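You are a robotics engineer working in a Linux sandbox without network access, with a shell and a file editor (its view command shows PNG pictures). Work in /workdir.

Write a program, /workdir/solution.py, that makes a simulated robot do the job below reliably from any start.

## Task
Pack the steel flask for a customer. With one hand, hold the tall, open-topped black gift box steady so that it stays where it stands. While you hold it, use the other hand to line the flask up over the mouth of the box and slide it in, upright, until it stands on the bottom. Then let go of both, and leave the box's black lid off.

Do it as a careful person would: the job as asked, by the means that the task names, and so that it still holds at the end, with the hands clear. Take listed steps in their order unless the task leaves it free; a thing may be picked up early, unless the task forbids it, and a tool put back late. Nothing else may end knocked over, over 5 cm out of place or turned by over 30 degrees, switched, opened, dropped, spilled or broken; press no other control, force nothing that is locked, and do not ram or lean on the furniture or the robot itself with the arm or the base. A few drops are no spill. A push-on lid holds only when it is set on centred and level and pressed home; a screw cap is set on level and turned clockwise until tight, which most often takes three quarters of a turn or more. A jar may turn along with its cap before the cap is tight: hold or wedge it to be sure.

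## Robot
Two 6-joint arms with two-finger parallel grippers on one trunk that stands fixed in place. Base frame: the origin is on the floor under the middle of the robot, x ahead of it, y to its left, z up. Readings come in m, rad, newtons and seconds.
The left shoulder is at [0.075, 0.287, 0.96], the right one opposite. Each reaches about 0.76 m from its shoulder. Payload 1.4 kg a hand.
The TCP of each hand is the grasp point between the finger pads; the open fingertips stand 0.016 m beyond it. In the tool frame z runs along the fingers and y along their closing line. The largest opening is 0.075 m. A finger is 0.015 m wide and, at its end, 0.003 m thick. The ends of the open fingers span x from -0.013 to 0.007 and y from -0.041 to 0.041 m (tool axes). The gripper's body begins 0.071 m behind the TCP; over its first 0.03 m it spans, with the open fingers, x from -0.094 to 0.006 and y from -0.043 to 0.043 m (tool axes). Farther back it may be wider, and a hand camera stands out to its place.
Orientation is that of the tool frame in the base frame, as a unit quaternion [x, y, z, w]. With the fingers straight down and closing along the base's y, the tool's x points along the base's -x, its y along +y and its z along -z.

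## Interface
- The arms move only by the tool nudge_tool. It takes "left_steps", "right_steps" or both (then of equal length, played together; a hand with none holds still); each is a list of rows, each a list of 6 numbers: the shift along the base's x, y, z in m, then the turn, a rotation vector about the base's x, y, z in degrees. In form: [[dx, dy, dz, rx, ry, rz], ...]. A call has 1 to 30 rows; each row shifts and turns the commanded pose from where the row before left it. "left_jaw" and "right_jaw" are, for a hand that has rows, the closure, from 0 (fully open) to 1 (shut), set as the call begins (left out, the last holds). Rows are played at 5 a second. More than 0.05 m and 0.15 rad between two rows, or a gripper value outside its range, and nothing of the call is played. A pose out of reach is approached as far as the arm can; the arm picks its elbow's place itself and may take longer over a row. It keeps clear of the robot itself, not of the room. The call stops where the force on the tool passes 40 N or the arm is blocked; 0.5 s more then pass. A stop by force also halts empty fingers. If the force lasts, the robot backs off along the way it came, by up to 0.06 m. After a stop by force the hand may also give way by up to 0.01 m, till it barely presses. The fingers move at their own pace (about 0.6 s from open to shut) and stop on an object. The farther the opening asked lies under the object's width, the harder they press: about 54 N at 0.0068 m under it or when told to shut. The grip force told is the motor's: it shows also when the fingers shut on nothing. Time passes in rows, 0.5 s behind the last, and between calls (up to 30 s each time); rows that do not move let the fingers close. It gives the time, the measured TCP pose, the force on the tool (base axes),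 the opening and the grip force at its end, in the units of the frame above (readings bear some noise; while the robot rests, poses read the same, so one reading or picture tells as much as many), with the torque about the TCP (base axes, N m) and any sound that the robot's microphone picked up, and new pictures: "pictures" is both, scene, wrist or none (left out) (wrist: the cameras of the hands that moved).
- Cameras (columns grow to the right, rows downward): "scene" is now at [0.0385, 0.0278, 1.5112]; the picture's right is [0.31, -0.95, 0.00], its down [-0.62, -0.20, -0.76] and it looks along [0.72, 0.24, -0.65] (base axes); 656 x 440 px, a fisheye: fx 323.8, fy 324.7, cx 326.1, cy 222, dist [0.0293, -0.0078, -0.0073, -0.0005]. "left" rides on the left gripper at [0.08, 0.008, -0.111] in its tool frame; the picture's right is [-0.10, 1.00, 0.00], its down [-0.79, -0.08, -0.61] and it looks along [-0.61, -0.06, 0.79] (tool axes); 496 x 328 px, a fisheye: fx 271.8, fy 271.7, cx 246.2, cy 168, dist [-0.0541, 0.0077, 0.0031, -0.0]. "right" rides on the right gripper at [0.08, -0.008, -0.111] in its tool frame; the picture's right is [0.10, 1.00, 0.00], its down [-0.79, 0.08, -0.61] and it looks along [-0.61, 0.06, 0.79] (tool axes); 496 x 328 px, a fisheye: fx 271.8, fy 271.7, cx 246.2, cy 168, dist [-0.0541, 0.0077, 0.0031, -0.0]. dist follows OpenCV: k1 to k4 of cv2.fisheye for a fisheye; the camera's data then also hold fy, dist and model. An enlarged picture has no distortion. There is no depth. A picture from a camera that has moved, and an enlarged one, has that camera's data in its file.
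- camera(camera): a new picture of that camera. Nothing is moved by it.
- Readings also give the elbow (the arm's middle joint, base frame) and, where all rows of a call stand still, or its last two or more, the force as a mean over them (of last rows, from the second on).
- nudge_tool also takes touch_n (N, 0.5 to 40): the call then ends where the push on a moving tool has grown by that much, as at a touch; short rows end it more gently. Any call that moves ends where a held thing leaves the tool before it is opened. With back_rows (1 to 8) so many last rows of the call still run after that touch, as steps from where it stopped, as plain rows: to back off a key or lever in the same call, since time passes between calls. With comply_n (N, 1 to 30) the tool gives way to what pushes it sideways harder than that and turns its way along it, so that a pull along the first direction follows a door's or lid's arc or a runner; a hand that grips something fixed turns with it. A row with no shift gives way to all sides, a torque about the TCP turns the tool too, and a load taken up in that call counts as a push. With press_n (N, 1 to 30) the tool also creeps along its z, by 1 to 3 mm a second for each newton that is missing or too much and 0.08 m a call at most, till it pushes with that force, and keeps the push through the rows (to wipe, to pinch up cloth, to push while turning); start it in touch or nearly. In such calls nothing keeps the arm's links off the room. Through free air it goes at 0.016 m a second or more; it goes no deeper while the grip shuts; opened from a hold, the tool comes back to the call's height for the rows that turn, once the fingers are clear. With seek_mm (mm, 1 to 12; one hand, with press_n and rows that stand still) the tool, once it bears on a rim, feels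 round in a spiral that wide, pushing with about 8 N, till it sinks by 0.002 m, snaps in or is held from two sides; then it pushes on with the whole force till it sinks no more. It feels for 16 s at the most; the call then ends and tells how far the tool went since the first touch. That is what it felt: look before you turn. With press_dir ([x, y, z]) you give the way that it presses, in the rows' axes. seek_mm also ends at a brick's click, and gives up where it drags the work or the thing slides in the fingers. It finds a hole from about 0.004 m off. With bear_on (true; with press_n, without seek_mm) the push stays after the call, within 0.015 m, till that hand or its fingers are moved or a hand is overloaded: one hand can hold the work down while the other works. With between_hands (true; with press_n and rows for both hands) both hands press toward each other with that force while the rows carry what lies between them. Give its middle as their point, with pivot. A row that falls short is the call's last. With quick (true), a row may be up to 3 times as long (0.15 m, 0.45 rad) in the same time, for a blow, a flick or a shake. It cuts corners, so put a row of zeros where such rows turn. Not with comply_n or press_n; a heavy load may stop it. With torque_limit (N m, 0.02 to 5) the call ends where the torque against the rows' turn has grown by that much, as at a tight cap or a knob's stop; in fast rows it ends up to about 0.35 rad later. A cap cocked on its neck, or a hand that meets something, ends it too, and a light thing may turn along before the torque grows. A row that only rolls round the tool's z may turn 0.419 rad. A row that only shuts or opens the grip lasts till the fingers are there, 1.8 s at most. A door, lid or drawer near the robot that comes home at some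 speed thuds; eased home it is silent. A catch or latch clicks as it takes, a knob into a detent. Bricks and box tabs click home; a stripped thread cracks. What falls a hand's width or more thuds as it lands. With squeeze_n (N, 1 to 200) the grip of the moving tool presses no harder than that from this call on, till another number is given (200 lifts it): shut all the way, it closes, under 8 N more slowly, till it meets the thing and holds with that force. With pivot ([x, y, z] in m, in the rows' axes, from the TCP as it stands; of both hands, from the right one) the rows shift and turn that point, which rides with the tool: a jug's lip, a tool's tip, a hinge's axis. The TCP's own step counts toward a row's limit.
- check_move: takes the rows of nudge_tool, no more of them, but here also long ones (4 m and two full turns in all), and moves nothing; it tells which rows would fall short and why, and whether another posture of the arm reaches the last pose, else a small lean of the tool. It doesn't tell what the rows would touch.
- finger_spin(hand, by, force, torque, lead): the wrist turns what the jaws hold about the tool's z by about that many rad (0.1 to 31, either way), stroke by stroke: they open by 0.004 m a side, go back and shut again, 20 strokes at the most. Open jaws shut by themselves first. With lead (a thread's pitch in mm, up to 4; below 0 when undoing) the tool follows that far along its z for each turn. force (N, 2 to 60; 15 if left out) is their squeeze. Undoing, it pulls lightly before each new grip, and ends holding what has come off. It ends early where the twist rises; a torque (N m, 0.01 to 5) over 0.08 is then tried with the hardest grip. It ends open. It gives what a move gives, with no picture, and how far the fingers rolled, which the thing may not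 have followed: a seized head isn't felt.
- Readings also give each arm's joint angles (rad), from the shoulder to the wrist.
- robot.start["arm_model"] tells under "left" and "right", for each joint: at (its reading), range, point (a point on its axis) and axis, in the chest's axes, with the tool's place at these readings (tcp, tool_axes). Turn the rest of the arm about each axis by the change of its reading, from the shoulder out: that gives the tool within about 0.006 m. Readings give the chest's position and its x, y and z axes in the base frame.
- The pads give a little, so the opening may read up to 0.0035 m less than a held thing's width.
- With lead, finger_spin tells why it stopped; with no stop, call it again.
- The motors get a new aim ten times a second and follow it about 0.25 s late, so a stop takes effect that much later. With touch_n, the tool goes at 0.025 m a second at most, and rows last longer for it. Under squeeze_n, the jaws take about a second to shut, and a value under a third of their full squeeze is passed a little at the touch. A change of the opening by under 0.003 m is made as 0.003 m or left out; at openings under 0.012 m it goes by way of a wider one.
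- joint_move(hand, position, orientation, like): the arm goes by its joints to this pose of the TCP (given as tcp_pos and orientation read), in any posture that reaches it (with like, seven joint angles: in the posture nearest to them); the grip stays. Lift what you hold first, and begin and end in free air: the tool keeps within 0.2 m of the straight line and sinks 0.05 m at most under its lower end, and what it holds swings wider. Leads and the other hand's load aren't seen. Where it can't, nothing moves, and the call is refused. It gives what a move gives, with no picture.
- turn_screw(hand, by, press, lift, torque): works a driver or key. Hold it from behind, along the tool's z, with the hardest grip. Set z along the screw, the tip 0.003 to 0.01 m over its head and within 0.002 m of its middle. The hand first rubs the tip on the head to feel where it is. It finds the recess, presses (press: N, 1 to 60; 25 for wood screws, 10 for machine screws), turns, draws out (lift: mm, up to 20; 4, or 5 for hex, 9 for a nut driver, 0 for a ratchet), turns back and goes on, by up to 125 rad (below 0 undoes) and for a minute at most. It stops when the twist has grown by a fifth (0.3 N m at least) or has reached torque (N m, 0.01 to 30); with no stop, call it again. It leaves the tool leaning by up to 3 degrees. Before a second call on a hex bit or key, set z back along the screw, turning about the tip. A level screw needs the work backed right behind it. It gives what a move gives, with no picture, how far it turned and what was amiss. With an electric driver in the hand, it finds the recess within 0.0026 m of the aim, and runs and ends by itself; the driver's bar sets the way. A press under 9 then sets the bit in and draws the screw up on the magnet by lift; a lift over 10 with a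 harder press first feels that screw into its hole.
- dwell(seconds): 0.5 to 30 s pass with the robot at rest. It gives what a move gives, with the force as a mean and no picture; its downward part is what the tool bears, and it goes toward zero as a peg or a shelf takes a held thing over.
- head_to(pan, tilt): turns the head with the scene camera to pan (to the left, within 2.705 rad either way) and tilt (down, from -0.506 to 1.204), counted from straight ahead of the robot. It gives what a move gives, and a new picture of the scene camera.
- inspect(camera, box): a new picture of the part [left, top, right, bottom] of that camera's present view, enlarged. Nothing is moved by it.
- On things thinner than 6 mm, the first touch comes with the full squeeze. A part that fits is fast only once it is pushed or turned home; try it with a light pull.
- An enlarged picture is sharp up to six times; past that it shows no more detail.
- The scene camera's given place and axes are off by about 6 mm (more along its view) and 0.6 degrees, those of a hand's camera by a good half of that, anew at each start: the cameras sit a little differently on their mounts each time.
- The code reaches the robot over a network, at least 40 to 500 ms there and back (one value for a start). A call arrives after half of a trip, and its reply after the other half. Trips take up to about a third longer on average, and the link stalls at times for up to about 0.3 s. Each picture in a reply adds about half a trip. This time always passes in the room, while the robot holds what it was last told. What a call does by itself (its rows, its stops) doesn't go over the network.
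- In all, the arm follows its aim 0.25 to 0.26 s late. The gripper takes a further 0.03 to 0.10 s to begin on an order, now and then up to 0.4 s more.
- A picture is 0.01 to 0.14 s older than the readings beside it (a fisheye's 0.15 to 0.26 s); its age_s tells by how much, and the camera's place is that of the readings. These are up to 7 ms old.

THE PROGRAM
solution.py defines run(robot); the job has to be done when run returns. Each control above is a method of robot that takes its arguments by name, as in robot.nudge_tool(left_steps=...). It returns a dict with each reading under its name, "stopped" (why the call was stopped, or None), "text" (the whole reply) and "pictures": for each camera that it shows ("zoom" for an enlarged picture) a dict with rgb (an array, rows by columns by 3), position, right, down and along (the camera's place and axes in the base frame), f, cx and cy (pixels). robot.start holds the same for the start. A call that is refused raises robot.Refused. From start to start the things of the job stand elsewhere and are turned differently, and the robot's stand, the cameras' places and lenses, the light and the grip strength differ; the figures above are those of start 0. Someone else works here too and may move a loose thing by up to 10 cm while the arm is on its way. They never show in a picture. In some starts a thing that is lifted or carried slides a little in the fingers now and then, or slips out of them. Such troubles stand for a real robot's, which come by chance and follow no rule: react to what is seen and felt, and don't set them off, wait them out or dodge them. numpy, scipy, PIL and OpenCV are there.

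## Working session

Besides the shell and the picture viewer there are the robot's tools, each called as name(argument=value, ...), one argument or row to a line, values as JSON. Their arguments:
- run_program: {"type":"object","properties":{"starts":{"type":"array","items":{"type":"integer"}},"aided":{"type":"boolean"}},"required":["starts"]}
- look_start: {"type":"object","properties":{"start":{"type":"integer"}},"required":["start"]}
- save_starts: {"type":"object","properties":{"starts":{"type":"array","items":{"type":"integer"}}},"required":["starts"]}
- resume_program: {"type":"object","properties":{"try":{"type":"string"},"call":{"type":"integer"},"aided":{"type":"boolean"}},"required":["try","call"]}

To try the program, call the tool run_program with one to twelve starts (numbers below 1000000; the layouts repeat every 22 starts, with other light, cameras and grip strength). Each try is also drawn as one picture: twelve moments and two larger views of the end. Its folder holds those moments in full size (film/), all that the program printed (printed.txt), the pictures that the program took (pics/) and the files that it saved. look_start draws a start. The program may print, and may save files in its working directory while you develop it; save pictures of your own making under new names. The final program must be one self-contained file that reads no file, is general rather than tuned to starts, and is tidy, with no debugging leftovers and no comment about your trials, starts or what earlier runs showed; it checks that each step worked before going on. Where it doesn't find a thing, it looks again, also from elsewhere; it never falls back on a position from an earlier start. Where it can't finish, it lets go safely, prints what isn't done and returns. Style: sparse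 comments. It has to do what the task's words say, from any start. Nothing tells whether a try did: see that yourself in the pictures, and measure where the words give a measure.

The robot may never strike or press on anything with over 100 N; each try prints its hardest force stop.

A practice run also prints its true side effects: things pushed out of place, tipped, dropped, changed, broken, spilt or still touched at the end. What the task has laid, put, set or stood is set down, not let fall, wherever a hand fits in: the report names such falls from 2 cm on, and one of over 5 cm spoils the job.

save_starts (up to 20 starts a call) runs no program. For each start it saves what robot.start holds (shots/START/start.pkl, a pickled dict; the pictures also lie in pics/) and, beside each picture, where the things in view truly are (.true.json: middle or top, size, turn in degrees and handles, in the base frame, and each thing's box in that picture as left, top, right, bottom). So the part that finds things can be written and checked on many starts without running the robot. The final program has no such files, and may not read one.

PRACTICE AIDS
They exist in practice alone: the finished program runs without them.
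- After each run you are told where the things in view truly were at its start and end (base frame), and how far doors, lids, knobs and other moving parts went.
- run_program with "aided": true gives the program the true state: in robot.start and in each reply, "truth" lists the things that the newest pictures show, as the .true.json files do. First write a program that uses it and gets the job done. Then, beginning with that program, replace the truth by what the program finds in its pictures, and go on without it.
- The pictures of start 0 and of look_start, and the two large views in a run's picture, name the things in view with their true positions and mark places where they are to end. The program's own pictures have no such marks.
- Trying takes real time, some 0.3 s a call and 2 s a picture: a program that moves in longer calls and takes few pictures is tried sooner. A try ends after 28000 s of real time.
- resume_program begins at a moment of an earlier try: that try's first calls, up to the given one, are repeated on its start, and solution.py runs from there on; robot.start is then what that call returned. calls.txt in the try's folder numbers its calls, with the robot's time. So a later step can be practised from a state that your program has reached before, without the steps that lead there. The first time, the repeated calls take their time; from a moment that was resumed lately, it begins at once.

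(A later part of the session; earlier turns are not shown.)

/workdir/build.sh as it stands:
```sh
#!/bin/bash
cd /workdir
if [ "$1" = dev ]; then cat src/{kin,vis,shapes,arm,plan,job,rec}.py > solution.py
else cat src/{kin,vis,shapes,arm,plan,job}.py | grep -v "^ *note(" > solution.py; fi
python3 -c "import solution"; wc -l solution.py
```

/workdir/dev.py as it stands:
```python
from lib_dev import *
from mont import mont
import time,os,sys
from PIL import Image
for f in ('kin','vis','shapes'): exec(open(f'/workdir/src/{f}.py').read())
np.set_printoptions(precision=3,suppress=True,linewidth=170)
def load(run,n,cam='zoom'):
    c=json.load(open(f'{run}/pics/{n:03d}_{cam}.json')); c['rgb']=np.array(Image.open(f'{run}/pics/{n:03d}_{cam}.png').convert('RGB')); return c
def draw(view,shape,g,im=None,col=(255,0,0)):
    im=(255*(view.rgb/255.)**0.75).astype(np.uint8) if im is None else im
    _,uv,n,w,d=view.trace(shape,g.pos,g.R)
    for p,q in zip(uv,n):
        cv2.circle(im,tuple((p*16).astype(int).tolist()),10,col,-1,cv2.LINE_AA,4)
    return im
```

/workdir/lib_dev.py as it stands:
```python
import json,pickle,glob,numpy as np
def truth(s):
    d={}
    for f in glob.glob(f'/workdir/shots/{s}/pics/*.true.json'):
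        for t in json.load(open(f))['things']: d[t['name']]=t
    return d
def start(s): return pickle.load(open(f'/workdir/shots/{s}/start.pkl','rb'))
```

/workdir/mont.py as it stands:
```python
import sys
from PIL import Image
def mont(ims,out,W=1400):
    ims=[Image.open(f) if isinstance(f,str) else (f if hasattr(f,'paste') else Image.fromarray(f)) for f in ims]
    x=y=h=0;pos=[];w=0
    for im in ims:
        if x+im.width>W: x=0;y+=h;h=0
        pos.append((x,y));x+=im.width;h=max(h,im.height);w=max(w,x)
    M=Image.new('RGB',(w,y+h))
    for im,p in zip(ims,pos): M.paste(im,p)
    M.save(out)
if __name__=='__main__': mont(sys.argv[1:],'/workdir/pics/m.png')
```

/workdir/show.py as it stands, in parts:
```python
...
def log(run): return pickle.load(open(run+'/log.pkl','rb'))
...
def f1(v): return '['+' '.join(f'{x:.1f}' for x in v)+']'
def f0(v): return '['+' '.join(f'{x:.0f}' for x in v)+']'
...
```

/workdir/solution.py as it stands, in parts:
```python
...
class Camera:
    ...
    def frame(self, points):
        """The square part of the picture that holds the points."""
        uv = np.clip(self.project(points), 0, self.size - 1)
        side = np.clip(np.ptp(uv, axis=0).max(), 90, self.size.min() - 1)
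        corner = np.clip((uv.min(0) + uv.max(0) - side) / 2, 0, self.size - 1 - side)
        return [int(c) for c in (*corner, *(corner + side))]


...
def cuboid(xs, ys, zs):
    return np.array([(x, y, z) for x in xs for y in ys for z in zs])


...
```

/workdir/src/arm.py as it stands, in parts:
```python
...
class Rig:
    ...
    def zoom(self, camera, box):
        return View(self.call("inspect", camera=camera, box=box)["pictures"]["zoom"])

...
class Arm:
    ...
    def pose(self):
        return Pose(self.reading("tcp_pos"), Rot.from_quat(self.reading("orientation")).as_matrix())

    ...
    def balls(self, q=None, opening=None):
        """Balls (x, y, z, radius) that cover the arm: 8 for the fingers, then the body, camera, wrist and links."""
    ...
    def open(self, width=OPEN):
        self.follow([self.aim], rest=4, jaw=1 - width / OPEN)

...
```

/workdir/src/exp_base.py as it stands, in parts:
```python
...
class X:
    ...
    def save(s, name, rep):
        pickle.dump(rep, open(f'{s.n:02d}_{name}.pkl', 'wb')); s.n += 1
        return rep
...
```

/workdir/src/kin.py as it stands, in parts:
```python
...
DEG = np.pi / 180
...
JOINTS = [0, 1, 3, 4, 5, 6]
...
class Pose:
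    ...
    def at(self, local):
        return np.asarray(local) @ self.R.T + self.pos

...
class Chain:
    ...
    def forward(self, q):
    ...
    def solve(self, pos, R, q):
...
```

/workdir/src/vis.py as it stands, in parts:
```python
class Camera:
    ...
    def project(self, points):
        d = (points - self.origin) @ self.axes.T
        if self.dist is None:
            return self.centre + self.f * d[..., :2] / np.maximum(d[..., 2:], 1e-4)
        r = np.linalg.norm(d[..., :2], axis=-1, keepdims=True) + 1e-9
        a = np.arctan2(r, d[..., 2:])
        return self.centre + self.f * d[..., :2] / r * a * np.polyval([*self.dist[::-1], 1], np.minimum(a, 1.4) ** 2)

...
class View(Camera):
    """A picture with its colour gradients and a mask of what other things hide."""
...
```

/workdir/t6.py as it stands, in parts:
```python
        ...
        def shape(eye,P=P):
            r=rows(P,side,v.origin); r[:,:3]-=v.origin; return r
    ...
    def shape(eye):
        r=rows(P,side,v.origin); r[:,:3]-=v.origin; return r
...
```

```bash
cd /workdir && python3 show.py 009_start7 mTn 140 205 | cut -c1-200; python3 show.py 009_start7 mTn 336 396 | cut -c1-200; ls runs/009_start7 runs/009_start7/film
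```

```text
141    rel by=side foot=[2.8 0.3 -22.4] tilt=[1.6 -0.6]
143 116s L sink_to [488 -49 1122] lag [3 1 -19] F [6 -1 0] w46.3  
144    T left t box [501 -45 885] y-178 t0 flask [502 -44 1018] y104 t1
146    held top=[-15.5 -0.3 -1.7] axis=[0.0 -15.2] same=0.718 new=0.724
147    T scene t box [501 -45 885] y-178 t0 flask [502 -44 1018] y104 t1
150    rel by=scene foot=[-1.2 1.7 -45.8] tilt=[0.3 -0.5]
151    T right t box [501 -45 885] y-178 t0 flask [502 -44 1018] y104 t1
154    rel by=side foot=[-1.2 1.7 -45.8] tilt=[0.3 -0.5]
156 122s L sink_to [487 -51 1084] lag [2 1 -17] F [5 -2 -0] w46.3  
157    T left t box [501 -45 885] y-178 t0 flask [502 -45 980] y104 t0
159    held top=[-15.5 -0.3 -1.7] axis=[0.0 -15.2] same=0.717 new=0.728
161 125s L sink_to [486 -50 1058] lag [1 2 -7] F [2 -1 0] w46.3  
162    T left t box [501 -45 885] y-178 t0 flask [502 -46 955] y104 t1
164    mouth foot=[2.0 -2.1 -110.5] tilt=[-0.9 0.2] s=0.426
166 128s L sink_to [487 -51 1035] lag [0 2 4] F [1 0 2] w46.3  
167    T left t box [501 -45 885] y-178 t0 flask [504 -46 933] y105 t1
169    mouth foot=[4.6 -3.4 -132.5] tilt=[-1.2 0.7] s=0.628
171 132s L sink_to [489 -52 1035] lag [3 1 42] F [-1 3 8] w46.3  
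172    T left t box [502 -46 885] y-178 t0 flask [508 -48 935] y105 t2
174    mouth foot=[9.8 -10.9 -130.3] tilt=[-2.2 2.8] s=0.645
175    end way=34.443
177 134s L sink_to [489 -53 1033] lag [6 -0 48] F [-2 3 8] w46.3  
178    T left t box [502 -46 885] y-178 t0 flask [508 -46 934] y104 t2
180    mouth foot=[10.4 -6.1 -131.7] tilt=[-2.5 1.0] s=0.62
181    end way=33.924
183 137s L sink_to [491 -53 1032] lag [10 -1 48] F [-2 4 5] w46.3  
184    T left t box [502 -46 885] y-178 t0 flask [508 -45 931] y105 t2
186    mouth foot=[9.6 -2.1 -134.0] tilt=[-1.7 -0.1] s=0.632
187    end way=32.823
189 139s L sink_to [490 -53 1030] lag [13 -2 47] F [-2 3 4] w46.3  
190    T left t box [501 -45 885] y-178 t0 flask [508 -44 930] y105 t2
192    mouth foot=[8.9 -1.2 -135.3] tilt=[-1.4 -0.5] s=0.63
193    end way=31.96
195 141s L sink_to [490 -53 1030] lag [18 -3 47] F [2 0 6] w46.3  
196    T left t box [501 -45 885] y-178 t0 flask [507 -44 930] y105 t2
198    mouth foot=[8.0 -1.2 -135.6] tilt=[-1.1 -0.5] s=0.637
199    end way=31.665
200    trouble what=Trouble text=('the flask sticks in the box',)
202 148s L put_back [489 -48 1199] lag [2 2 -7] F [-5 3 -6] w46.3  
204 151s L put_back [565 52 1196] lag [6 -0 -26] F [2 0 -4] w46.3  
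336    held top=[-14.4 -0.2 -2.4] axis=[0.3 -15.6] same=0.742 new=0.763
338 241s L sink_to [486 -46 1056] lag [1 1 -11] F [2 -1 1] w46.3  
339    T left t box [500 -39 885] y-177 t0 flask [500 -40 952] y105 t0
341    mouth foot=[1.3 -1.8 -113.1] tilt=[-0.6 0.4] s=0.417
343 245s L sink_to [485 -46 1036] lag [1 2 0] F [2 -0 1] w46.3  
344    T left t box [500 -39 885] y-177 t0 flask [502 -39 932] y106 t1
346    mouth foot=[4.1 -2.0 -133.5] tilt=[-1.3 0.5] s=0.634
348 248s L sink_to [488 -48 1036] lag [3 0 37] F [2 2 10] w46.3  
349    T left t box [500 -42 885] y-178 t0 flask [507 -43 934] y106 t3
351    mouth foot=[11.2 -10.3 -130.8] tilt=[-2.7 3.1] s=0.626
352    end way=34.259
354 251s L sink_to [488 -49 1033] lag [6 1 47] F [-2 3 8] w46.3  
355    T left t box [500 -42 885] y-178 t0 flask [506 -42 932] y105 t2
357    mouth foot=[10.4 -5.2 -132.8] tilt=[-2.6 1.2] s=0.619
358    end way=33.603
360 253s L sink_to [489 -52 1011] lag [10 -2 27] F [2 -0 3] w46.3  
361    T left t box [499 -39 885] y-177 t0 flask [504 -40 909] y106 t3
363    mouth foot=[5.4 -1.4 -156.5] tilt=[-0.4 -1.6] s=0.545
364    end way=13.376
366 255s L sink_to [489 -48 1001] lag [15 -4 20] F [8 -4 2] w46.3  
367    T left t box [498 -37 885] y-176 t0 flask [506 -37 898] y107 t3
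369    mouth foot=[8.6 -1.2 -167.7] tilt=[-0.9 -1.1] s=0.553
370    end way=1.639
372 258s L sink_to [487 -43 1001] lag [19 -4 17] F [10 -4 1] w46.3  
373    T left t box [496 -34 885] y-176 t0 flask [503 -33 897] y107 t2
375    mouth foot=[8.7 -1.4 -168.7] tilt=[-1.1 -0.8] s=0.551
376    end way=0.457
378 260s L open [489 -40 1000] lag [20 -0 16] F [9 -3 2] w51.7  
380 263s L release_flask [492 -39 1028] lag [4 1 -12] F [-0 -1 -2] w52.0  
382 265s L open [502 -34 1034] lag [14 6 -6] F [1 2 -2] w74.6  
385 274s L travel [397 433 1163] lag [3 -2 3] F [2 0 2] w74.9  
387 276s R open [475 -41 914] lag [-2 4 3] F [-2 -2 2] w74.9  
389 278s R free [426 -43 913] lag [1 1 -1] F [4 2 -1] w74.9  
392 288s R travel [396 -436 1154] lag [2 -2 -6] F [0 1 -2] w74.9  
393    T scene t box [496 -37 885] y-174 t0 flask [503 -32 892] y105 t0
396    packed at=[7.6 3.5 12.4] box=0.687 cap=0.655
runs/009_start7:
calls.txt
film
film.png
log.pkl
pics
printed.txt
solution.py

runs/009_start7/film:
00_0s.png
01_21s.png
02_45s.png
03_64s.png
04_81s.png
05_100s.png
06_128s.png
07_156s.png
08_181s.png
09_216s.png
10_255s.png
11_289s.png
```

View /workdir/runs/009_start7/film/06_128s.png

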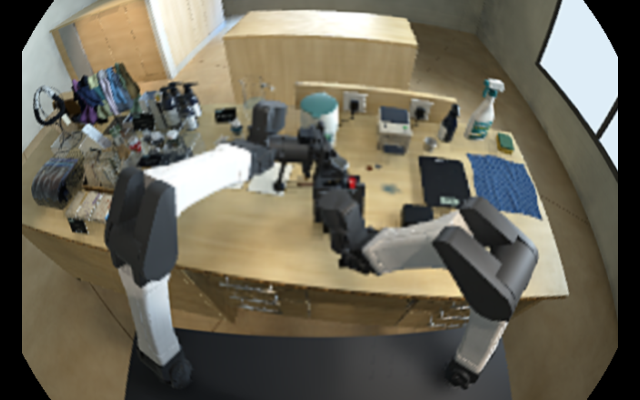

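```bash
cd /workdir && cat dev.py && for s in 10 2 8 9 11 14 15; do echo "== $s"; python3 show.py 009_start$s mn | grep -E "hold |packing|sink_to|mouth|end |L open|packed" | cut -c1-120; done
```

```text
from lib_dev import *
from mont import mont
import time,os,sys
from PIL import Image
for f in ('kin','vis','shapes'): exec(open(f'/workdir/src/{f}.py').read())
np.set_printoptions(precision=3,suppress=True,linewidth=170)
def load(run,n,cam='zoom'):
    c=json.load(open(f'{run}/pics/{n:03d}_{cam}.json')); c['rgb']=np.array(Image.open(f'{run}/pics/{n:03d}_{cam}.png').convert('RGB')); return c
def draw(view,shape,g,im=None,col=(255,0,0)):
    im=(255*(view.rgb/255.)**0.75).astype(np.uint8) if im is None else im
    _,uv,n,w,d=view.trace(shape,g.pos,g.R)
    for p,q in zip(uv,n):
        cv2.circle(im,tuple((p*16).astype(int).tolist()),10,col,-1,cv2.LINE_AA,4)
    return im
== 10
16    hold skew=12.0 pitch=16.0 depth=0.085
42    packing route=0.884 bearing=-45.605 yaw=-60.0 pitch=10.0 lean=0.0 swing=0.0
137 103s L sink_to [399 -70 1114] lag [5 0 -13] F [6 -1 -0] w45.5  
150 108s L sink_to [397 -69 1075] lag [2 2 -11] F [6 -1 -1] w45.5  
155 111s L sink_to [398 -70 1047] lag [0 2 -3] F [2 0 -1] w45.5  
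158    mouth foot=[-2.0 0.3 -111.8] tilt=[1.1 0.3] s=0.395
160 114s L sink_to [400 -71 1019] lag [1 2 2] F [-0 0 0] w45.5  
163    mouth foot=[-2.4 -5.0 -143.4] tilt=[0.5 0.4] s=0.602
165 117s L sink_to [397 -74 1000] lag [2 2 8] F [3 1 3] w45.5  
168    mouth foot=[-4.2 -0.3 -162.6] tilt=[1.1 -0.4] s=0.663
169    end way=1.477
171 119s L sink_to [397 -74 1000] lag [3 4 13] F [2 2 3] w45.5  
174    mouth foot=[-2.7 -0.3 -162.9] tilt=[0.5 -0.3] s=0.67
175    end way=1.64
177 122s L open [398 -74 1001] lag [4 4 15] F [-0 -0 -0] w51.5  
181 126s L open [401 -75 1036] lag [3 -1 -5] F [4 -2 0] w75.0  
195    packed at=[-5.9 2.5 11.9] box=0.88 cap=0.681
== 2
16    hold skew=0.0 pitch=16.0 depth=0.03
42    packing route=0.584 bearing=-52.719 yaw=0.0 pitch=15.0 lean=0.0 swing=0.0
128 92s L sink_to [412 -161 1100] lag [-0 0 -23] F [3 -5 0] w46.1  
141 96s L sink_to [411 -160 1071] lag [-2 2 -14] F [2 -1 1] w46.1  
146 100s L sink_to [412 -161 1034] lag [-3 2 -7] F [-2 -0 -1] w46.1  
149    mouth foot=[-1.7 -1.6 -113.2] tilt=[0.3 0.8] s=0.338
151 102s L sink_to [414 -162 1000] lag [-3 2 -9] F [-3 3 0] w46.1  
154    mouth foot=[3.8 1.8 -148.1] tilt=[-0.6 -0.5] s=0.488
156 105s L sink_to [415 -164 987] lag [-1 3 -1] F [0 1 2] w46.1  
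159    mouth foot=[2.4 -3.2 -161.0] tilt=[-0.2 0.3] s=0.472
160    end way=0.375
162 106s L sink_to [414 -166 987] lag [1 2 3] F [-1 1 2] w46.1  
165    mouth foot=[-0.4 -6.2 -161.4] tilt=[0.2 1.0] s=0.442
166    end way=0.128
168 109s L open [415 -168 992] lag [2 1 7] F [1 1 1] w52.1  
172 112s L open [417 -167 1021] lag [2 1 -10] F [0 -1 -1] w74.9  
186    packed at=[0.3 -5.4 12.1] box=0.638 cap=0.702
== 8
16    hold skew=7.0 pitch=8.0 depth=0.03
46    packing route=0.614 bearing=-37.176 yaw=-60.0 pitch=15.0 lean=0.0 swing=0.0
138 94s L sink_to [443 7 1104] lag [4 2 -15] F [6 0 1] w45.6  
151 98s L sink_to [444 8 1068] lag [4 2 -13] F [5 -0 -0] w45.6  
156 101s L sink_to [444 8 1035] lag [3 3 -9] F [3 -2 0] w45.6  
159    mouth foot=[1.8 0.5 -115.8] tilt=[-0.8 -0.2] s=0.371
161 103s L sink_to [442 7 1013] lag [1 3 -2] F [1 1 2] w45.6  
164    mouth foot=[-0.4 1.3 -139.6] tilt=[-0.8 0.2] s=0.606
166 106s L sink_to [444 6 984] lag [0 5 -1] F [-2 2 -0] w45.6  
169    mouth foot=[1.5 -1.3 -168.9] tilt=[-0.2 0.1] s=0.616
170    end way=-0.505
172 107s L sink_to [444 5 982] lag [1 5 2] F [-1 -0 0] w45.6  
175    mouth foot=[1.2 -0.4 -170.6] tilt=[-0.0 -0.1] s=0.62
176    end way=-2.162
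178 108s L sink_to [445 5 981] lag [3 4 5] F [1 1 2] w45.6  
181    mouth foot=[3.6 -0.8 -171.5] tilt=[-0.4 -0.0] s=0.641
182    end way=-2.855
184 111s L open [448 5 983] lag [6 4 6] F [1 1 2] w51.7  
188 114s L open [448 6 1014] lag [-0 1 -9] F [-0 0 -3] w74.6  
202    packed at=[2.9 -1.7 12.9] box=0.802 cap=0.742
== 9
16    hold skew=0.0 pitch=16.0 depth=0.03
41    packing route=1.051 bearing=-51.208 yaw=0.0 pitch=15.0 lean=0.0 swing=0.0
148 87s L sink_to [431 -141 1100] lag [0 1 -23] F [4 -4 0] w45.8  
161 91s L sink_to [429 -139 1067] lag [-0 4 -18] F [3 -3 -0] w45.8  
166 94s L sink_to [428 -141 1036] lag [-2 5 -9] F [1 -1 0] w45.8  
169    mouth foot=[10.7 -5.0 -100.5] tilt=[0.3 0.8] s=0.476
171 97s L sink_to [421 -150 991] lag [-1 5 -9] F [1 0 0] w45.8  
174    mouth foot=[1.3 0.2 -145.4] tilt=[-0.2 -0.3] s=0.368
176 99s L sink_to [423 -152 973] lag [1 4 4] F [1 0 3] w45.8  
179    mouth foot=[-8.1 -4.8 -174.5] tilt=[0.7 1.6] s=0.598
180    end way=-3.589
182 100s L sink_to [425 -150 973] lag [-0 1 8] F [-3 3 1] w45.8  
185    mouth foot=[-6.5 -2.2 -176.0] tilt=[1.0 1.4] s=0.612
186    end way=-5.332
188 103s L open [426 -149 974] lag [0 2 9] F [0 0 0] w51.8  
192 107s L open [426 -148 1003] lag [-0 1 -11] F [-0 -1 -1] w74.9  
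208    packed at=[-11.3 -2.5 12.6] box=0.677 cap=0.654
== 11
16    hold skew=0.0 pitch=16.0 depth=0.03
41    packing route=0.606 bearing=-39.628 yaw=-60.0 pitch=10.0 lean=0.0 swing=0.0
125 81s L sink_to [451 -56 1101] lag [3 0 -16] F [6 -2 0] w45.2  
138 84s L sink_to [449 -55 1062] lag [1 1 -15] F [7 -2 0] w45.2  
143 87s L sink_to [448 -54 1038] lag [-1 2 -4] F [2 0 0] w45.2  
146    mouth foot=[1.1 -0.1 -109.2] tilt=[-1.0 0.9] s=0.493
148 90s L sink_to [451 -56 1005] lag [-1 3 -2] F [-1 1 -2] w45.2  
151    mouth foot=[3.8 -0.0 -143.5] tilt=[-0.6 0.1] s=0.517
153 92s L sink_to [452 -57 983] lag [2 1 3] F [1 -0 2] w45.2  
156    mouth foot=[6.2 -1.4 -166.0] tilt=[-0.9 0.2] s=0.554
157    end way=0.264
159 93s L sink_to [451 -57 984] lag [5 -0 7] F [-2 1 0] w45.2  
162    mouth foot=[9.2 -1.8 -165.5] tilt=[-1.9 0.4] s=0.583
163    end way=0.501
165 95s L open [452 -56 985] lag [7 1 8] F [-3 2 -0] w52.3  
169 99s L open [452 -55 1014] lag [-0 1 -10] F [1 -1 -1] w74.9  
183    packed at=[8.3 -2.1 12.7] box=0.678 cap=0.679
== 14
16    hold skew=0.0 pitch=16.0 depth=0.03
43    packing route=0.791 bearing=-46.564 yaw=0.0 pitch=15.0 lean=0.0 swing=0.0
129 82s L sink_to [426 -70 1110] lag [-2 0 -20] F [3 -3 0] w46.1  
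142 85s L sink_to [425 -68 1076] lag [-3 2 -14] F [3 -3 2] w46.1  
147 88s L sink_to [426 -70 1040] lag [-4 2 -9] F [-1 -0 2] w46.1  
150    mouth foot=[-1.0 -1.4 -113.6] tilt=[-0.1 0.6] s=0.517
152 90s L sink_to [427 -68 1009] lag [-3 4 -9] F [1 1 1] w46.1  
155    mouth foot=[5.5 -1.2 -146.9] tilt=[-0.6 0.1] s=0.529
157 92s L sink_to [426 -70 988] lag [-2 5 -6] F [-0 1 2] w46.1  
160    mouth foot=[1.8 -2.1 -167.7] tilt=[-0.0 0.3] s=0.639
161    end way=-0.168
163 94s L sink_to [425 -71 988] lag [-0 5 -2] F [0 1 2] w46.1  
166    mouth foot=[0.9 -3.3 -167.8] tilt=[0.3 0.8] s=0.64
167    end way=-0.574
169 96s L open [427 -70 990] lag [2 6 0] F [0 2 2] w52.0  
173 99s L open [428 -70 1022] lag [0 0 -8] F [1 -1 -2] w75.1  
187    packed at=[1.9 -3.0 12.4] box=0.793 cap=0.656
== 15
16    hold skew=0.0 pitch=16.0 depth=0.03
46    packing route=0.885 bearing=-58.585 yaw=-45.0 pitch=15.0 lean=0.0 swing=0.0
143 87s L sink_to [340 -148 1094] lag [0 0 -16] F [4 -3 1] w45.2  
156 90s L sink_to [339 -150 1059] lag [-0 2 -11] F [3 -2 -0] w45.2  
161 93s L sink_to [338 -152 1029] lag [-2 4 -3] F [0 1 1] w45.2  
164    mouth foot=[1.3 0.5 -111.2] tilt=[-0.8 0.0] s=0.321
166 95s L sink_to [342 -156 994] lag [0 3 -4] F [0 1 1] w45.2  
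169    mouth foot=[3.0 -1.1 -145.9] tilt=[0.2 -0.7] s=0.515
171 97s L sink_to [338 -154 973] lag [1 3 -1] F [1 -0 1] w45.2  
174    mouth foot=[1.9 -0.7 -167.0] tilt=[-0.4 -0.1] s=0.647
175    end way=-0.066
177 98s L sink_to [340 -154 971] lag [3 2 1] F [2 -0 1] w45.2  
180    mouth foot=[3.5 -1.5 -168.5] tilt=[-0.4 0.2] s=0.655
181    end way=-2.117
183 100s L sink_to [341 -154 969] lag [6 2 3] F [3 -1 4] w45.2  
186    mouth foot=[5.5 -1.9 -169.8] tilt=[-0.6 0.4] s=0.651
187    end way=-4.258
189 102s L open [343 -155 972] lag [9 1 6] F [2 0 2] w52.1  
193 106s L open [345 -155 1003] lag [2 0 -9] F [0 -0 -2] w74.9  
207    packed at=[3.8 -2.9 12.9] box=0.775 cap=0.753
```

```bash
cd /workdir && cat > t15.py <<'EOF'
from show import *
exec(open('src/arm.py').read())
class R_:
    pass
X=[];Y=[]
for run in sorted(glob.glob('runs/009_*')):
    L=log(run); st=L[0][2]
    ch={s:Chain(st,s) for s in('left','right')}
    last=None; x=[];y=[]
    for i,(n,k,rep) in enumerate(L):
        if n=='nudge_tool': last=rep
        if n=='aim' and k['side']=='left' and 'out of reach' not in last['text']:
            s=k['side']; q=np.array(last[s+'_joint angles'])[JOINTS]
            p,R,pts,ax=ch[s].forward(q)
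            J=np.vstack([np.cross(ax,p-pts).T,ax.T])
            d=-np.linalg.solve(J,np.r_[k['lag']/1000,k['twist']*DEG])
            tau=J.T@np.r_[last[s+'_force'],last[s+'_ft_torque']]
            x.append(d);y.append(tau)
            if run.endswith('start7') and (130<i<200 or 330<i<375): print(i,f0(d*1000),np.round(tau,2),f1(k['twist']),np.round(q,3))
    x=np.array(x);y=np.array(y)
    print(run,[ (np.round(np.polyfit(x[:,j],y[:,j],1),2).tolist(), round(float(np.corrcoef(x[:,j],y[:,j])[0,1]),2)) for j in range(6)])
EOF
python3 t15.py
```

```text
runs/009_start10 [([-38.4, -0.35], -0.19), ([-20.65, 0.2], -0.43), ([-58.07, 0.28], -0.73), ([15.2, 0.14], 0.35), ([-5.1, 0.17], -0.17), ([-15.31, -0.03], -0.56)]
runs/009_start11 [([-128.1, 0.04], -0.35), ([-24.78, 0.32], -0.53), ([-40.46, 0.02], -0.53), ([11.86, 0.09], 0.34), ([-1.6, 0.06], -0.04), ([-5.89, -0.01], -0.27)]
runs/009_start14 [([-59.01, 0.04], -0.64), ([-28.37, 0.03], -0.49), ([-99.56, -0.37], -0.71), ([8.56, 0.21], 0.31), ([0.98, -0.04], 0.03), ([-10.5, 0.0], -0.62)]
runs/009_start15 [([-24.23, -0.23], -0.17), ([-27.87, 0.1], -0.48), ([-91.35, 0.05], -0.71), ([5.65, 0.09], 0.14), ([-13.59, 0.06], -0.42), ([-3.48, -0.03], -0.13)]
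runs/009_start2 [([-32.75, -0.0], -0.31), ([-44.32, -0.03], -0.57), ([-76.53, 0.15], -0.62), ([2.7, 0.13], 0.08), ([3.08, -0.0], 0.1), ([-10.18, -0.01], -0.49)]
143 [6 -32 10 -38 2 -3] [-1.68  1.07 -0.47 -0.6   0.93 -0.2 ] [1.5 3.3 0.2] [ 0.452  0.429  1.285  0.213  0.613 -0.379]
156 [3 -28 7 -34 -2 1] [-1.12  0.88 -0.43 -0.42  0.74 -0.17] [1.5 2.8 0.3] [ 0.459  0.417  1.459  0.037  0.625 -0.379]
161 [2 -11 12 -41 -5 9] [-0.58  0.22 -0.38 -0.24  0.36 -0.1 ] [1.2 1.5 0.3] [ 0.459  0.421  1.569 -0.093  0.625 -0.377]
166 [3 6 13 -25 0 0] [-0.38 -1.08 -1.06 -0.41  0.03 -0.02] [0.2 0.3 0.2] [ 0.461  0.438  1.648 -0.204  0.639 -0.365]
171 [9 41 49 2 16 -50] [-0.85 -3.63 -2.09 -0.27 -0.35  0.62] [-3.0 -1.9 0.0] [ 0.459  0.443  1.688 -0.319  0.632 -0.319]
177 [13 40 43 53 32 -44] [-0.23 -3.41 -1.76 -0.19 -0.67  0.57] [-4.3 -4.3 -0.6] [ 0.464  0.447  1.653 -0.237  0.637 -0.372]
183 [12 37 34 82 20 -33] [-0.76 -2.46 -1.12 -0.12 -0.58  0.38] [-4.6 -5.9 -0.1] [ 0.468  0.449  1.635 -0.195  0.66  -0.377]
189 [10 33 37 92 6 -18] [-0.12 -2.05 -0.9  -0.12 -0.73  0.28] [-4.4 -7.2 0.5] [ 0.468  0.452  1.625 -0.173  0.656 -0.386]
195 [8 25 46 97 -9 -8] [-0.36 -2.68 -2.28 -0.8  -0.31  0.06] [-4.2 -8.2 1.0] [ 0.466  0.454  1.625 -0.173  0.653 -0.38 ]
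333 [2 -32 8 -32 -6 -5] [-1.31  0.77 -0.84 -0.67  0.84 -0.2 ] [1.5 3.1 0.5] [ 0.45   0.41   1.456  0.075  0.621 -0.4  ]
338 [1 -18 12 -38 -9 0] [-0.33 -0.08 -0.6  -0.29  0.24 -0.04] [1.3 2.2 0.5] [ 0.452  0.414  1.571 -0.059  0.623 -0.398]
343 [2 0 14 -34 -6 1] [-0.56 -0.53 -0.81 -0.35  0.18 -0.05] [0.6 0.9 0.4] [ 0.457  0.417  1.658 -0.169  0.648 -0.393]
348 [7 37 42 7 8 -49] [-1.53 -3.95 -3.13 -0.73  0.17  0.46] [-2.7 -1.7 0.4] [ 0.456  0.422  1.707 -0.309  0.644 -0.34 ]
354 [14 42 41 47 27 -43] [-0.49 -3.56 -1.92 -0.24 -0.61  0.58] [-4.1 -4.1 -0.2] [ 0.461  0.431  1.665 -0.215  0.644 -0.393]
360 [8 13 25 58 11 -12] [-0.31 -1.66 -1.64 -0.73 -0.24  0.01] [-2.8 -4.2 0.0] [ 0.471  0.468  1.646 -0.161  0.672 -0.414]
366 [2 -6 33 61 -13 5] [-0.61 -0.56 -2.39 -1.2   0.6  -0.29] [-2.0 -4.9 0.8] [ 0.464  0.468  1.698 -0.23   0.675 -0.407]
372 [-0 -8 29 69 -41 16] [-1.05 -0.24 -2.6  -1.29  0.82 -0.37] [-1.4 -5.8 2.0] [ 0.457  0.45   1.735 -0.258  0.675 -0.398]
runs/009_start7 [([-46.34, -0.1], -0.33), ([-58.23, -0.18], -0.83), ([-60.91, 0.33], -0.8), ([-4.99, 0.01], -0.25), ([-16.86, -0.05], -0.49), ([-10.45, 0.0], -0.78)]
runs/009_start8 [([-69.36, -0.3], -0.34), ([-9.95, 0.19], -0.29), ([-5.33, -0.06], -0.19), ([3.26, -0.13], 0.12), ([-17.84, -0.06], -0.74), ([0.57, -0.03], 0.05)]
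runs/009_start9 [([-52.9, 0.05], -0.6), ([-27.89, 0.22], -0.53), ([-115.96, -0.18], -0.88), ([11.37, 0.27], 0.39), ([0.52, -0.02], 0.02), ([-8.75, 0.01], -0.64)]
```

```bash
cd /workdir && grep -n "13[0-9]\.\|12[0-9]\." runs/009_start7/calls.txt | cut -c1-100 | head -20; cat > t16.py <<'EOF'
from show import *
exec(open('src/arm.py').read())
class Rb: pass
def rig_of(run):
    L=log(run); r=Rb(); r.start=dict(L[0][2]); r.start['pictures']={k:dict(v,rgb=np.zeros((10,10,3))) for k,v in r.start['pictures'].items()}
    return L,Rig(r)
if __name__=='__main__':
  for run in sorted(glob.glob('runs/'+sys.argv[1])):
    L,rig=rig_of(run); best=(9,)
    for i,(n,k,rep) in enumerate(L):
        if n=='nudge_tool':
            rig.state.update(rep)
            if 'sink_to' in k['where']:
                a,b=rig.left.balls(),rig.right.balls()
                g=np.linalg.norm(a[:,None,:3]-b[:,:3],axis=-1)-a[:,3:]-b[:,3]
                u,v=np.unravel_index(g.argmin(),g.shape)
                best=min(best,(round(g.min()*1000,1),i,u,v)) if best[0]!=9 else (round(g.min()*1000,1),i,u,v)
                if len(sys.argv)>2: print(i,round(g.min()*1000,1),u,v,f0(a[u]*1000),f0(b[v]*1000),'R',f1(rig.right.pose.pos*1000),rep['right_force'])
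    print(run,best)
EOF
python3 t16.py '009*'; python3 t16.py 009_start7 v
```

```text
68:68 121.7 s nudge_tool
69:69 122.1 s inspect
70:70 125.1 s nudge_tool
71:71 125.6 s inspect
72:72 128.5 s nudge_tool
73:73 128.9 s inspect
74:74 132.2 s nudge_tool
75:75 132.6 s inspect
76:76 134.5 s nudge_tool
77:77 134.9 s inspect
78:78 136.6 s nudge_tool
79:79 137.1 s inspect
80:80 138.7 s nudge_tool
81:81 139.2 s inspect
runs/009_start10 (np.float64(14.1), 164, np.int64(9), np.int64(12))
runs/009_start11 (np.float64(6.8), 152, np.int64(5), np.int64(6))
runs/009_start14 (np.float64(7.3), 162, np.int64(3), np.int64(6))
runs/009_start15 (np.float64(14.2), 176, np.int64(1), np.int64(3))
runs/009_start2 (np.float64(18.6), 161, np.int64(3), np.int64(6))
runs/009_start7 (np.float64(4.3), 371, np.int64(5), np.int64(12))
runs/009_start8 (np.float64(6.5), 171, np.int64(5), np.int64(6))
runs/009_start9 (np.float64(10.3), 175, np.int64(3), np.int64(2))
142 84.3 19 12 [487 78 1067 21] [420 -8 1016 16] R [476.1 -45.6 914.6] [-1.7, -1.3, 1.3]
155 51.1 1 13 [464 -60 1081 9] [422 -76 1020 16] R [476.1 -45.6 914.6] [-0.9, -0.1, 1.4]
160 28.6 5 12 [454 -4 1069 19] [420 -8 1016 16] R [476.1 -45.6 914.6] [-1.5, -0.7, 0.4]
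165 10.7 5 12 [454 -5 1045 19] [420 -8 1016 16] R [476.1 -45.7 914.5] [-1.6, -1.6, 1.5]
170 10.3 5 12 [456 -6 1043 19] [420 -8 1015 16] R [476.2 -46.1 914.5] [-2.8, -0.4, 2.7]
176 10.6 5 12 [456 -7 1043 19] [420 -8 1015 16] R [476.3 -46.1 914.5] [-2.6, 0.0, 0.6]
182 11.3 5 12 [457 -8 1043 19] [420 -8 1015 16] R [476.3 -46.1 914.5] [-1.5, -1.0, 1.1]
188 10.8 5 12 [457 -8 1042 19] [419 -8 1016 16] R [476.1 -45.7 914.6] [-2.9, -0.7, 2.0]
194 11.2 5 12 [457 -7 1041 19] [419 -8 1015 16] R [476.1 -45.6 914.6] [-1.5, -0.9, 0.2]
319 87.1 1 13 [465 -52 1121 9] [421 -73 1019 16] R [474.7 -40.9 914.8] [-2.5, -0.9, 1.1]
332 51.3 1 13 [464 -54 1080 9] [421 -73 1019 16] R [474.7 -40.9 914.8] [-2.5, -0.7, 0.6]
337 27.9 5 12 [453 1 1067 19] [417 -5 1016 16] R [474.7 -40.9 914.8] [-1.5, -1.4, 0.5]
342 11.5 5 12 [452 0 1046 19] [417 -5 1016 16] R [474.6 -41.1 914.7] [-2.7, -0.6, 1.1]
347 10.9 5 12 [454 -2 1044 19] [418 -6 1016 16] R [475.0 -43.1 914.5] [-2.3, -1.3, 0.9]
353 10.4 5 12 [454 -3 1043 19] [418 -6 1016 16] R [475.0 -43.1 914.5] [-2.7, -1.4, 1.1]
359 5.3 5 12 [456 -7 1025 19] [417 -5 1015 16] R [474.2 -41.1 914.3] [-4.9, -2.5, 2.8]
365 5.1 5 12 [456 -3 1014 19] [416 -3 1015 16] R [473.6 -39.2 914.3] [-3.8, -0.7, 1.2]
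371 4.3 5 12 [453 2 1013 19] [414 -1 1015 16] R [471.8 -36.1 914.3] [-5.3, 0.1, 1.5]
runs/009_start7 (np.float64(4.3), 371, np.int64(5), np.int64(12))
```

```bash
cd /workdir && cat src/{kin,vis,shapes}.py > solution.py && cat >> solution.py <<'EOF'


def run(robot):
    for pan in (0.0, 0.9):
        head = Camera(robot.head_to(pan=pan, tilt=0.92)["pictures"]["scene"])
        robot.inspect(camera="scene", box=head.frame(cuboid((0.38, 0.52), (-0.1, 0.1), (0.98, 1.1))))
    robot.camera(camera="left")
    robot.camera(camera="right")
EOF
```

```text
(no output)
```

resume_program(
  try="009_start7",
  call=74,
  aided=true,
)

```text
start 7: the program ran to its end; ended at 139 s after 6 calls; force stops 0; side effects: tall box is still touched; flask is still touched; picture: runs/010_start7/film.png
truly, at the start (base frame, m): tall gift box middle [0.501, -0.045, 0.885], turned -178.0 degrees; steel flask middle [0.574, 0.059, 0.89], turned 142.0 degrees; black box lid middle [0.493, -0.286, 0.819], turned -97.0 degrees; ink pad lid middle [0.632, -0.077, 0.812], turned to -0.0 degrees (shut 0.0, open 120.0); ink pad middle [0.635, -0.077, 0.803], turned -97.0 degrees; souvenir stamp middle [0.643, 0.033, 0.836], turned -87.0 degrees; writing board middle [0.668, 0.151, 0.798], turned -101.0 degrees; pen box middle [0.543, 0.469, 0.814], turned -97.0 degrees; glass pen middle [0.543, 0.469, 0.826], turned -97.0 degrees; pen box lid middle [0.543, 0.469, 0.808], turned -97.0 degrees; parcel scale tare button middle [0.551, -0.465, 0.816], slid to -0.0 (shut 0.0, open 0.002)
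truly, at the end (base frame, m): tall gift box middle [0.502, -0.046, 0.885], turned -178.0 degrees; steel flask middle [0.508, -0.048, 0.935], turned 105.0 degrees; tall gift box inside top [0.502, -0.046, 0.799], turned -178.0 degrees; ink pad lid middle [0.632, -0.077, 0.812], turned to -0.0 degrees (shut 0.0, open 120.0); ink pad middle [0.635, -0.077, 0.803], turned -97.0 degrees; souvenir stamp middle [0.643, 0.033, 0.836], turned -87.0 degrees; black box lid middle [0.493, -0.286, 0.819], turned -97.0 degrees; coin middle [0.709, -0.172, 0.798], turned -97.0 degrees; writing board middle [0.668, 0.151, 0.798], turned -101.0 degrees; coin middle [0.717, -0.203, 0.798], turned -97.0 degrees; bath timer dial middle [0.821, 0.042, 0.847], turned to 0.0 degrees (shut 0.0, open 180.0); tester pen rest middle [0.804, 0.114, 0.803], turned -97.0 degrees; printer power switch middle [0.82, -0.229, 0.89], slid to 0.0 (shut 0.0, open 0.01); print key middle [0.812, -0.297, 0.891], slid to -0.0 (shut 0.0, open 0.003); bath lid middle [0.909, -0.005, 0.914], turned to -0.0 degrees (shut 0.0, open 105.0); writing board middle [0.69, 0.294, 0.798], turned -94.0 degrees
truly, parts that move: ink pad lid turns from 0 (shut) to 120 (open) degrees: -0 at the start, -0 to -0 on the way, -0 at the end; parcel scale tare button slides from 0 (shut) to 2 (open) mm: -0 at the start, -0 to -0 on the way, -0 at the end; bath lid turns from 0 (shut) to 105 (open) degrees: -0 at the start, -0 to -0 on the way, -0 at the end; bath start key slides from 0 (shut) to 3 (open) mm: -0 at the start, -0 to -0 on the way, -0 at the end; print key slides from 0 (shut) to 3 (open) mm: -0 at the start, -0 to -0 on the way, -0 at the end; bath timer dial turns from 0 (shut) to 180 (open) degrees: 0 at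 the start, 0 to 0 on the way, 0 at the end; printer power switch slides from 0 (shut) to 10 (open) mm: 0 at the start, 0 to 0 on the way, 0 at the end
```

```bash
cd /workdir && ./build.sh dev; ls runs/010_start7/pics; cat mont.py; python3 - <<'EOF'
from dev import *
fs=sorted(glob.glob('runs/010_start7/pics/*zoom.png'))+sorted(glob.glob('runs/010_start7/pics/*left.png'))[-1:]+sorted(glob.glob('runs/010_start7/pics/*right.png'))[-1:]
ims=[]
for f in fs:
    a=np.array(Image.open(f).convert('RGB')); a=(255*(a/255.)**0.55).astype(np.uint8); ims.append(cv2.resize(a,(600,600*a.shape[0]//a.shape[1])))
top=np.hstack(ims[:2]); bot=np.hstack(ims[2:4]); Image.fromarray(np.vstack([top,bot])).save('pics/m.png')
EOF
```

```text
1270 solution.py
095_scene.json
095_scene.png
096_zoom.json
096_zoom.png
097_scene.json
097_scene.png
098_zoom.json
098_zoom.png
099_left.json
099_left.png
100_right.json
100_right.png
import sys
from PIL import Image
def mont(ims,out,W=1400):
    ims=[Image.open(f) if isinstance(f,str) else (f if hasattr(f,'paste') else Image.fromarray(f)) for f in ims]
    x=y=h=0;pos=[];w=0
    for im in ims:
        if x+im.width>W: x=0;y+=h;h=0
        pos.append((x,y));x+=im.width;h=max(h,im.height);w=max(w,x)
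    M=Image.new('RGB',(w,y+h))
    for im,p in zip(ims,pos): M.paste(im,p)
    M.save(out)
if __name__=='__main__': mont(sys.argv[1:],'/workdir/pics/m.png')
```

View /workdir/pics/m.png

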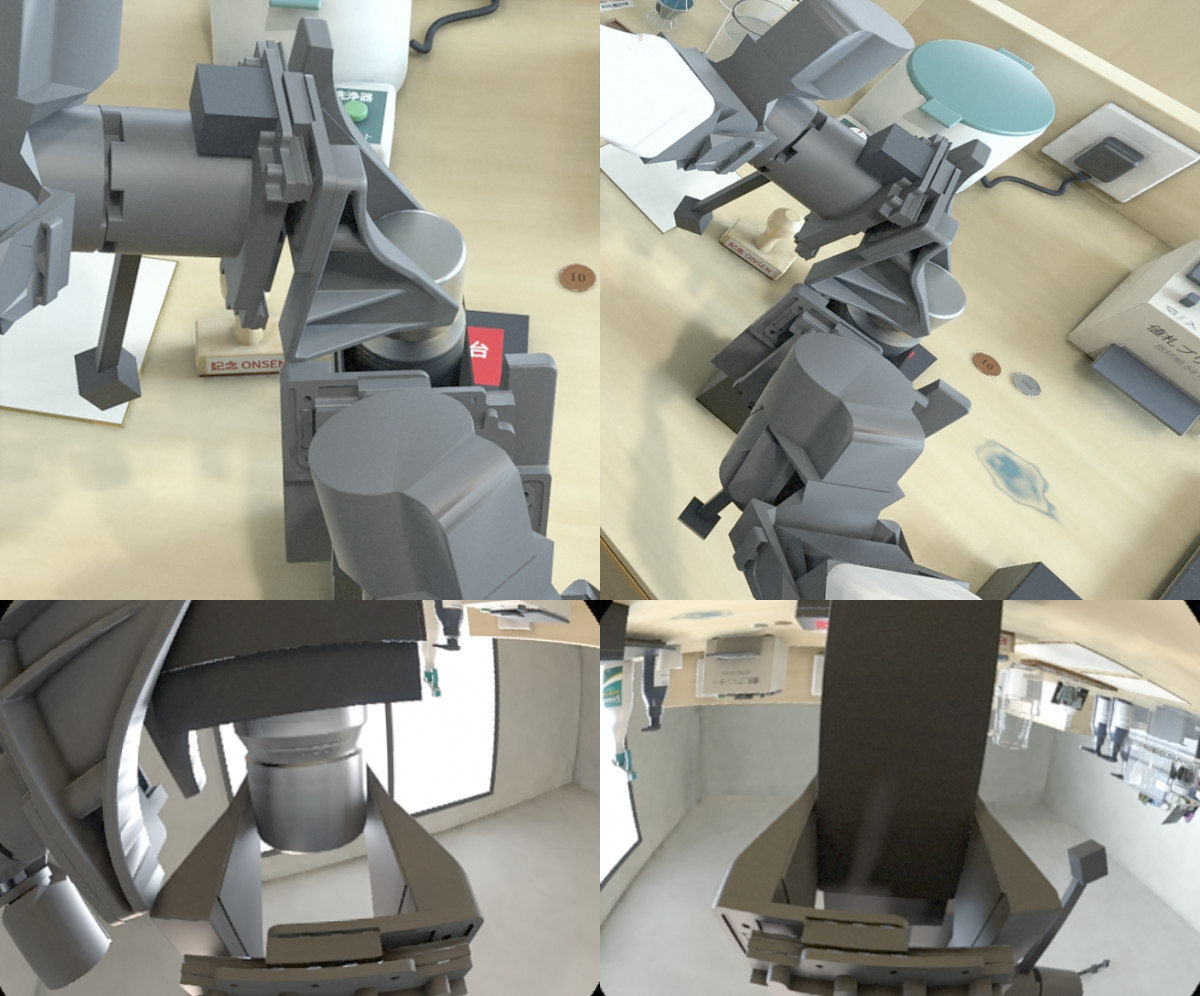

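```bash
cd /workdir; cat > t17.py <<'EOF'
from t16 import *
L,rig=rig_of('runs/009_start7'); rig.state.update(L[170][2])
def pts(w):
    P={}
    for s in (1,-1):
        for nm,(x,y,z) in dict(t=(6.5,0,15.2),a=(13.7,17.7,-55.8),b=(10,20,-71),c=(-94,20,-71),d=(-94,20,-60),e=(-94,0,-60),f=(-41.5,0,-36)).items():
            P[nm+'+-'[s<0]]=np.array([x,s*(y+w*500),z])/1000
    return P
ims=[]
for n in (96,98):
    v=View(load('runs/010_start7',n)); im=(255*(v.rgb/255.)**0.55).astype(np.uint8); k=700/im.shape[1]; im=cv2.resize(im,None,fx=k,fy=k)
    for arm,col in((rig.left,(255,0,0)),(rig.right,(0,255,0))):
        for nm,p in pts(arm.width).items():
            uv=tuple((v.project(arm.pose.at(p))*k).astype(int).tolist()); cv2.circle(im,uv,2,col,-1); cv2.putText(im,nm,uv,0,0.45,col,1)
    ims.append(im)
mont(ims,'pics/m.png')
EOF
python3 t17.py
```

```text
(no output)
```

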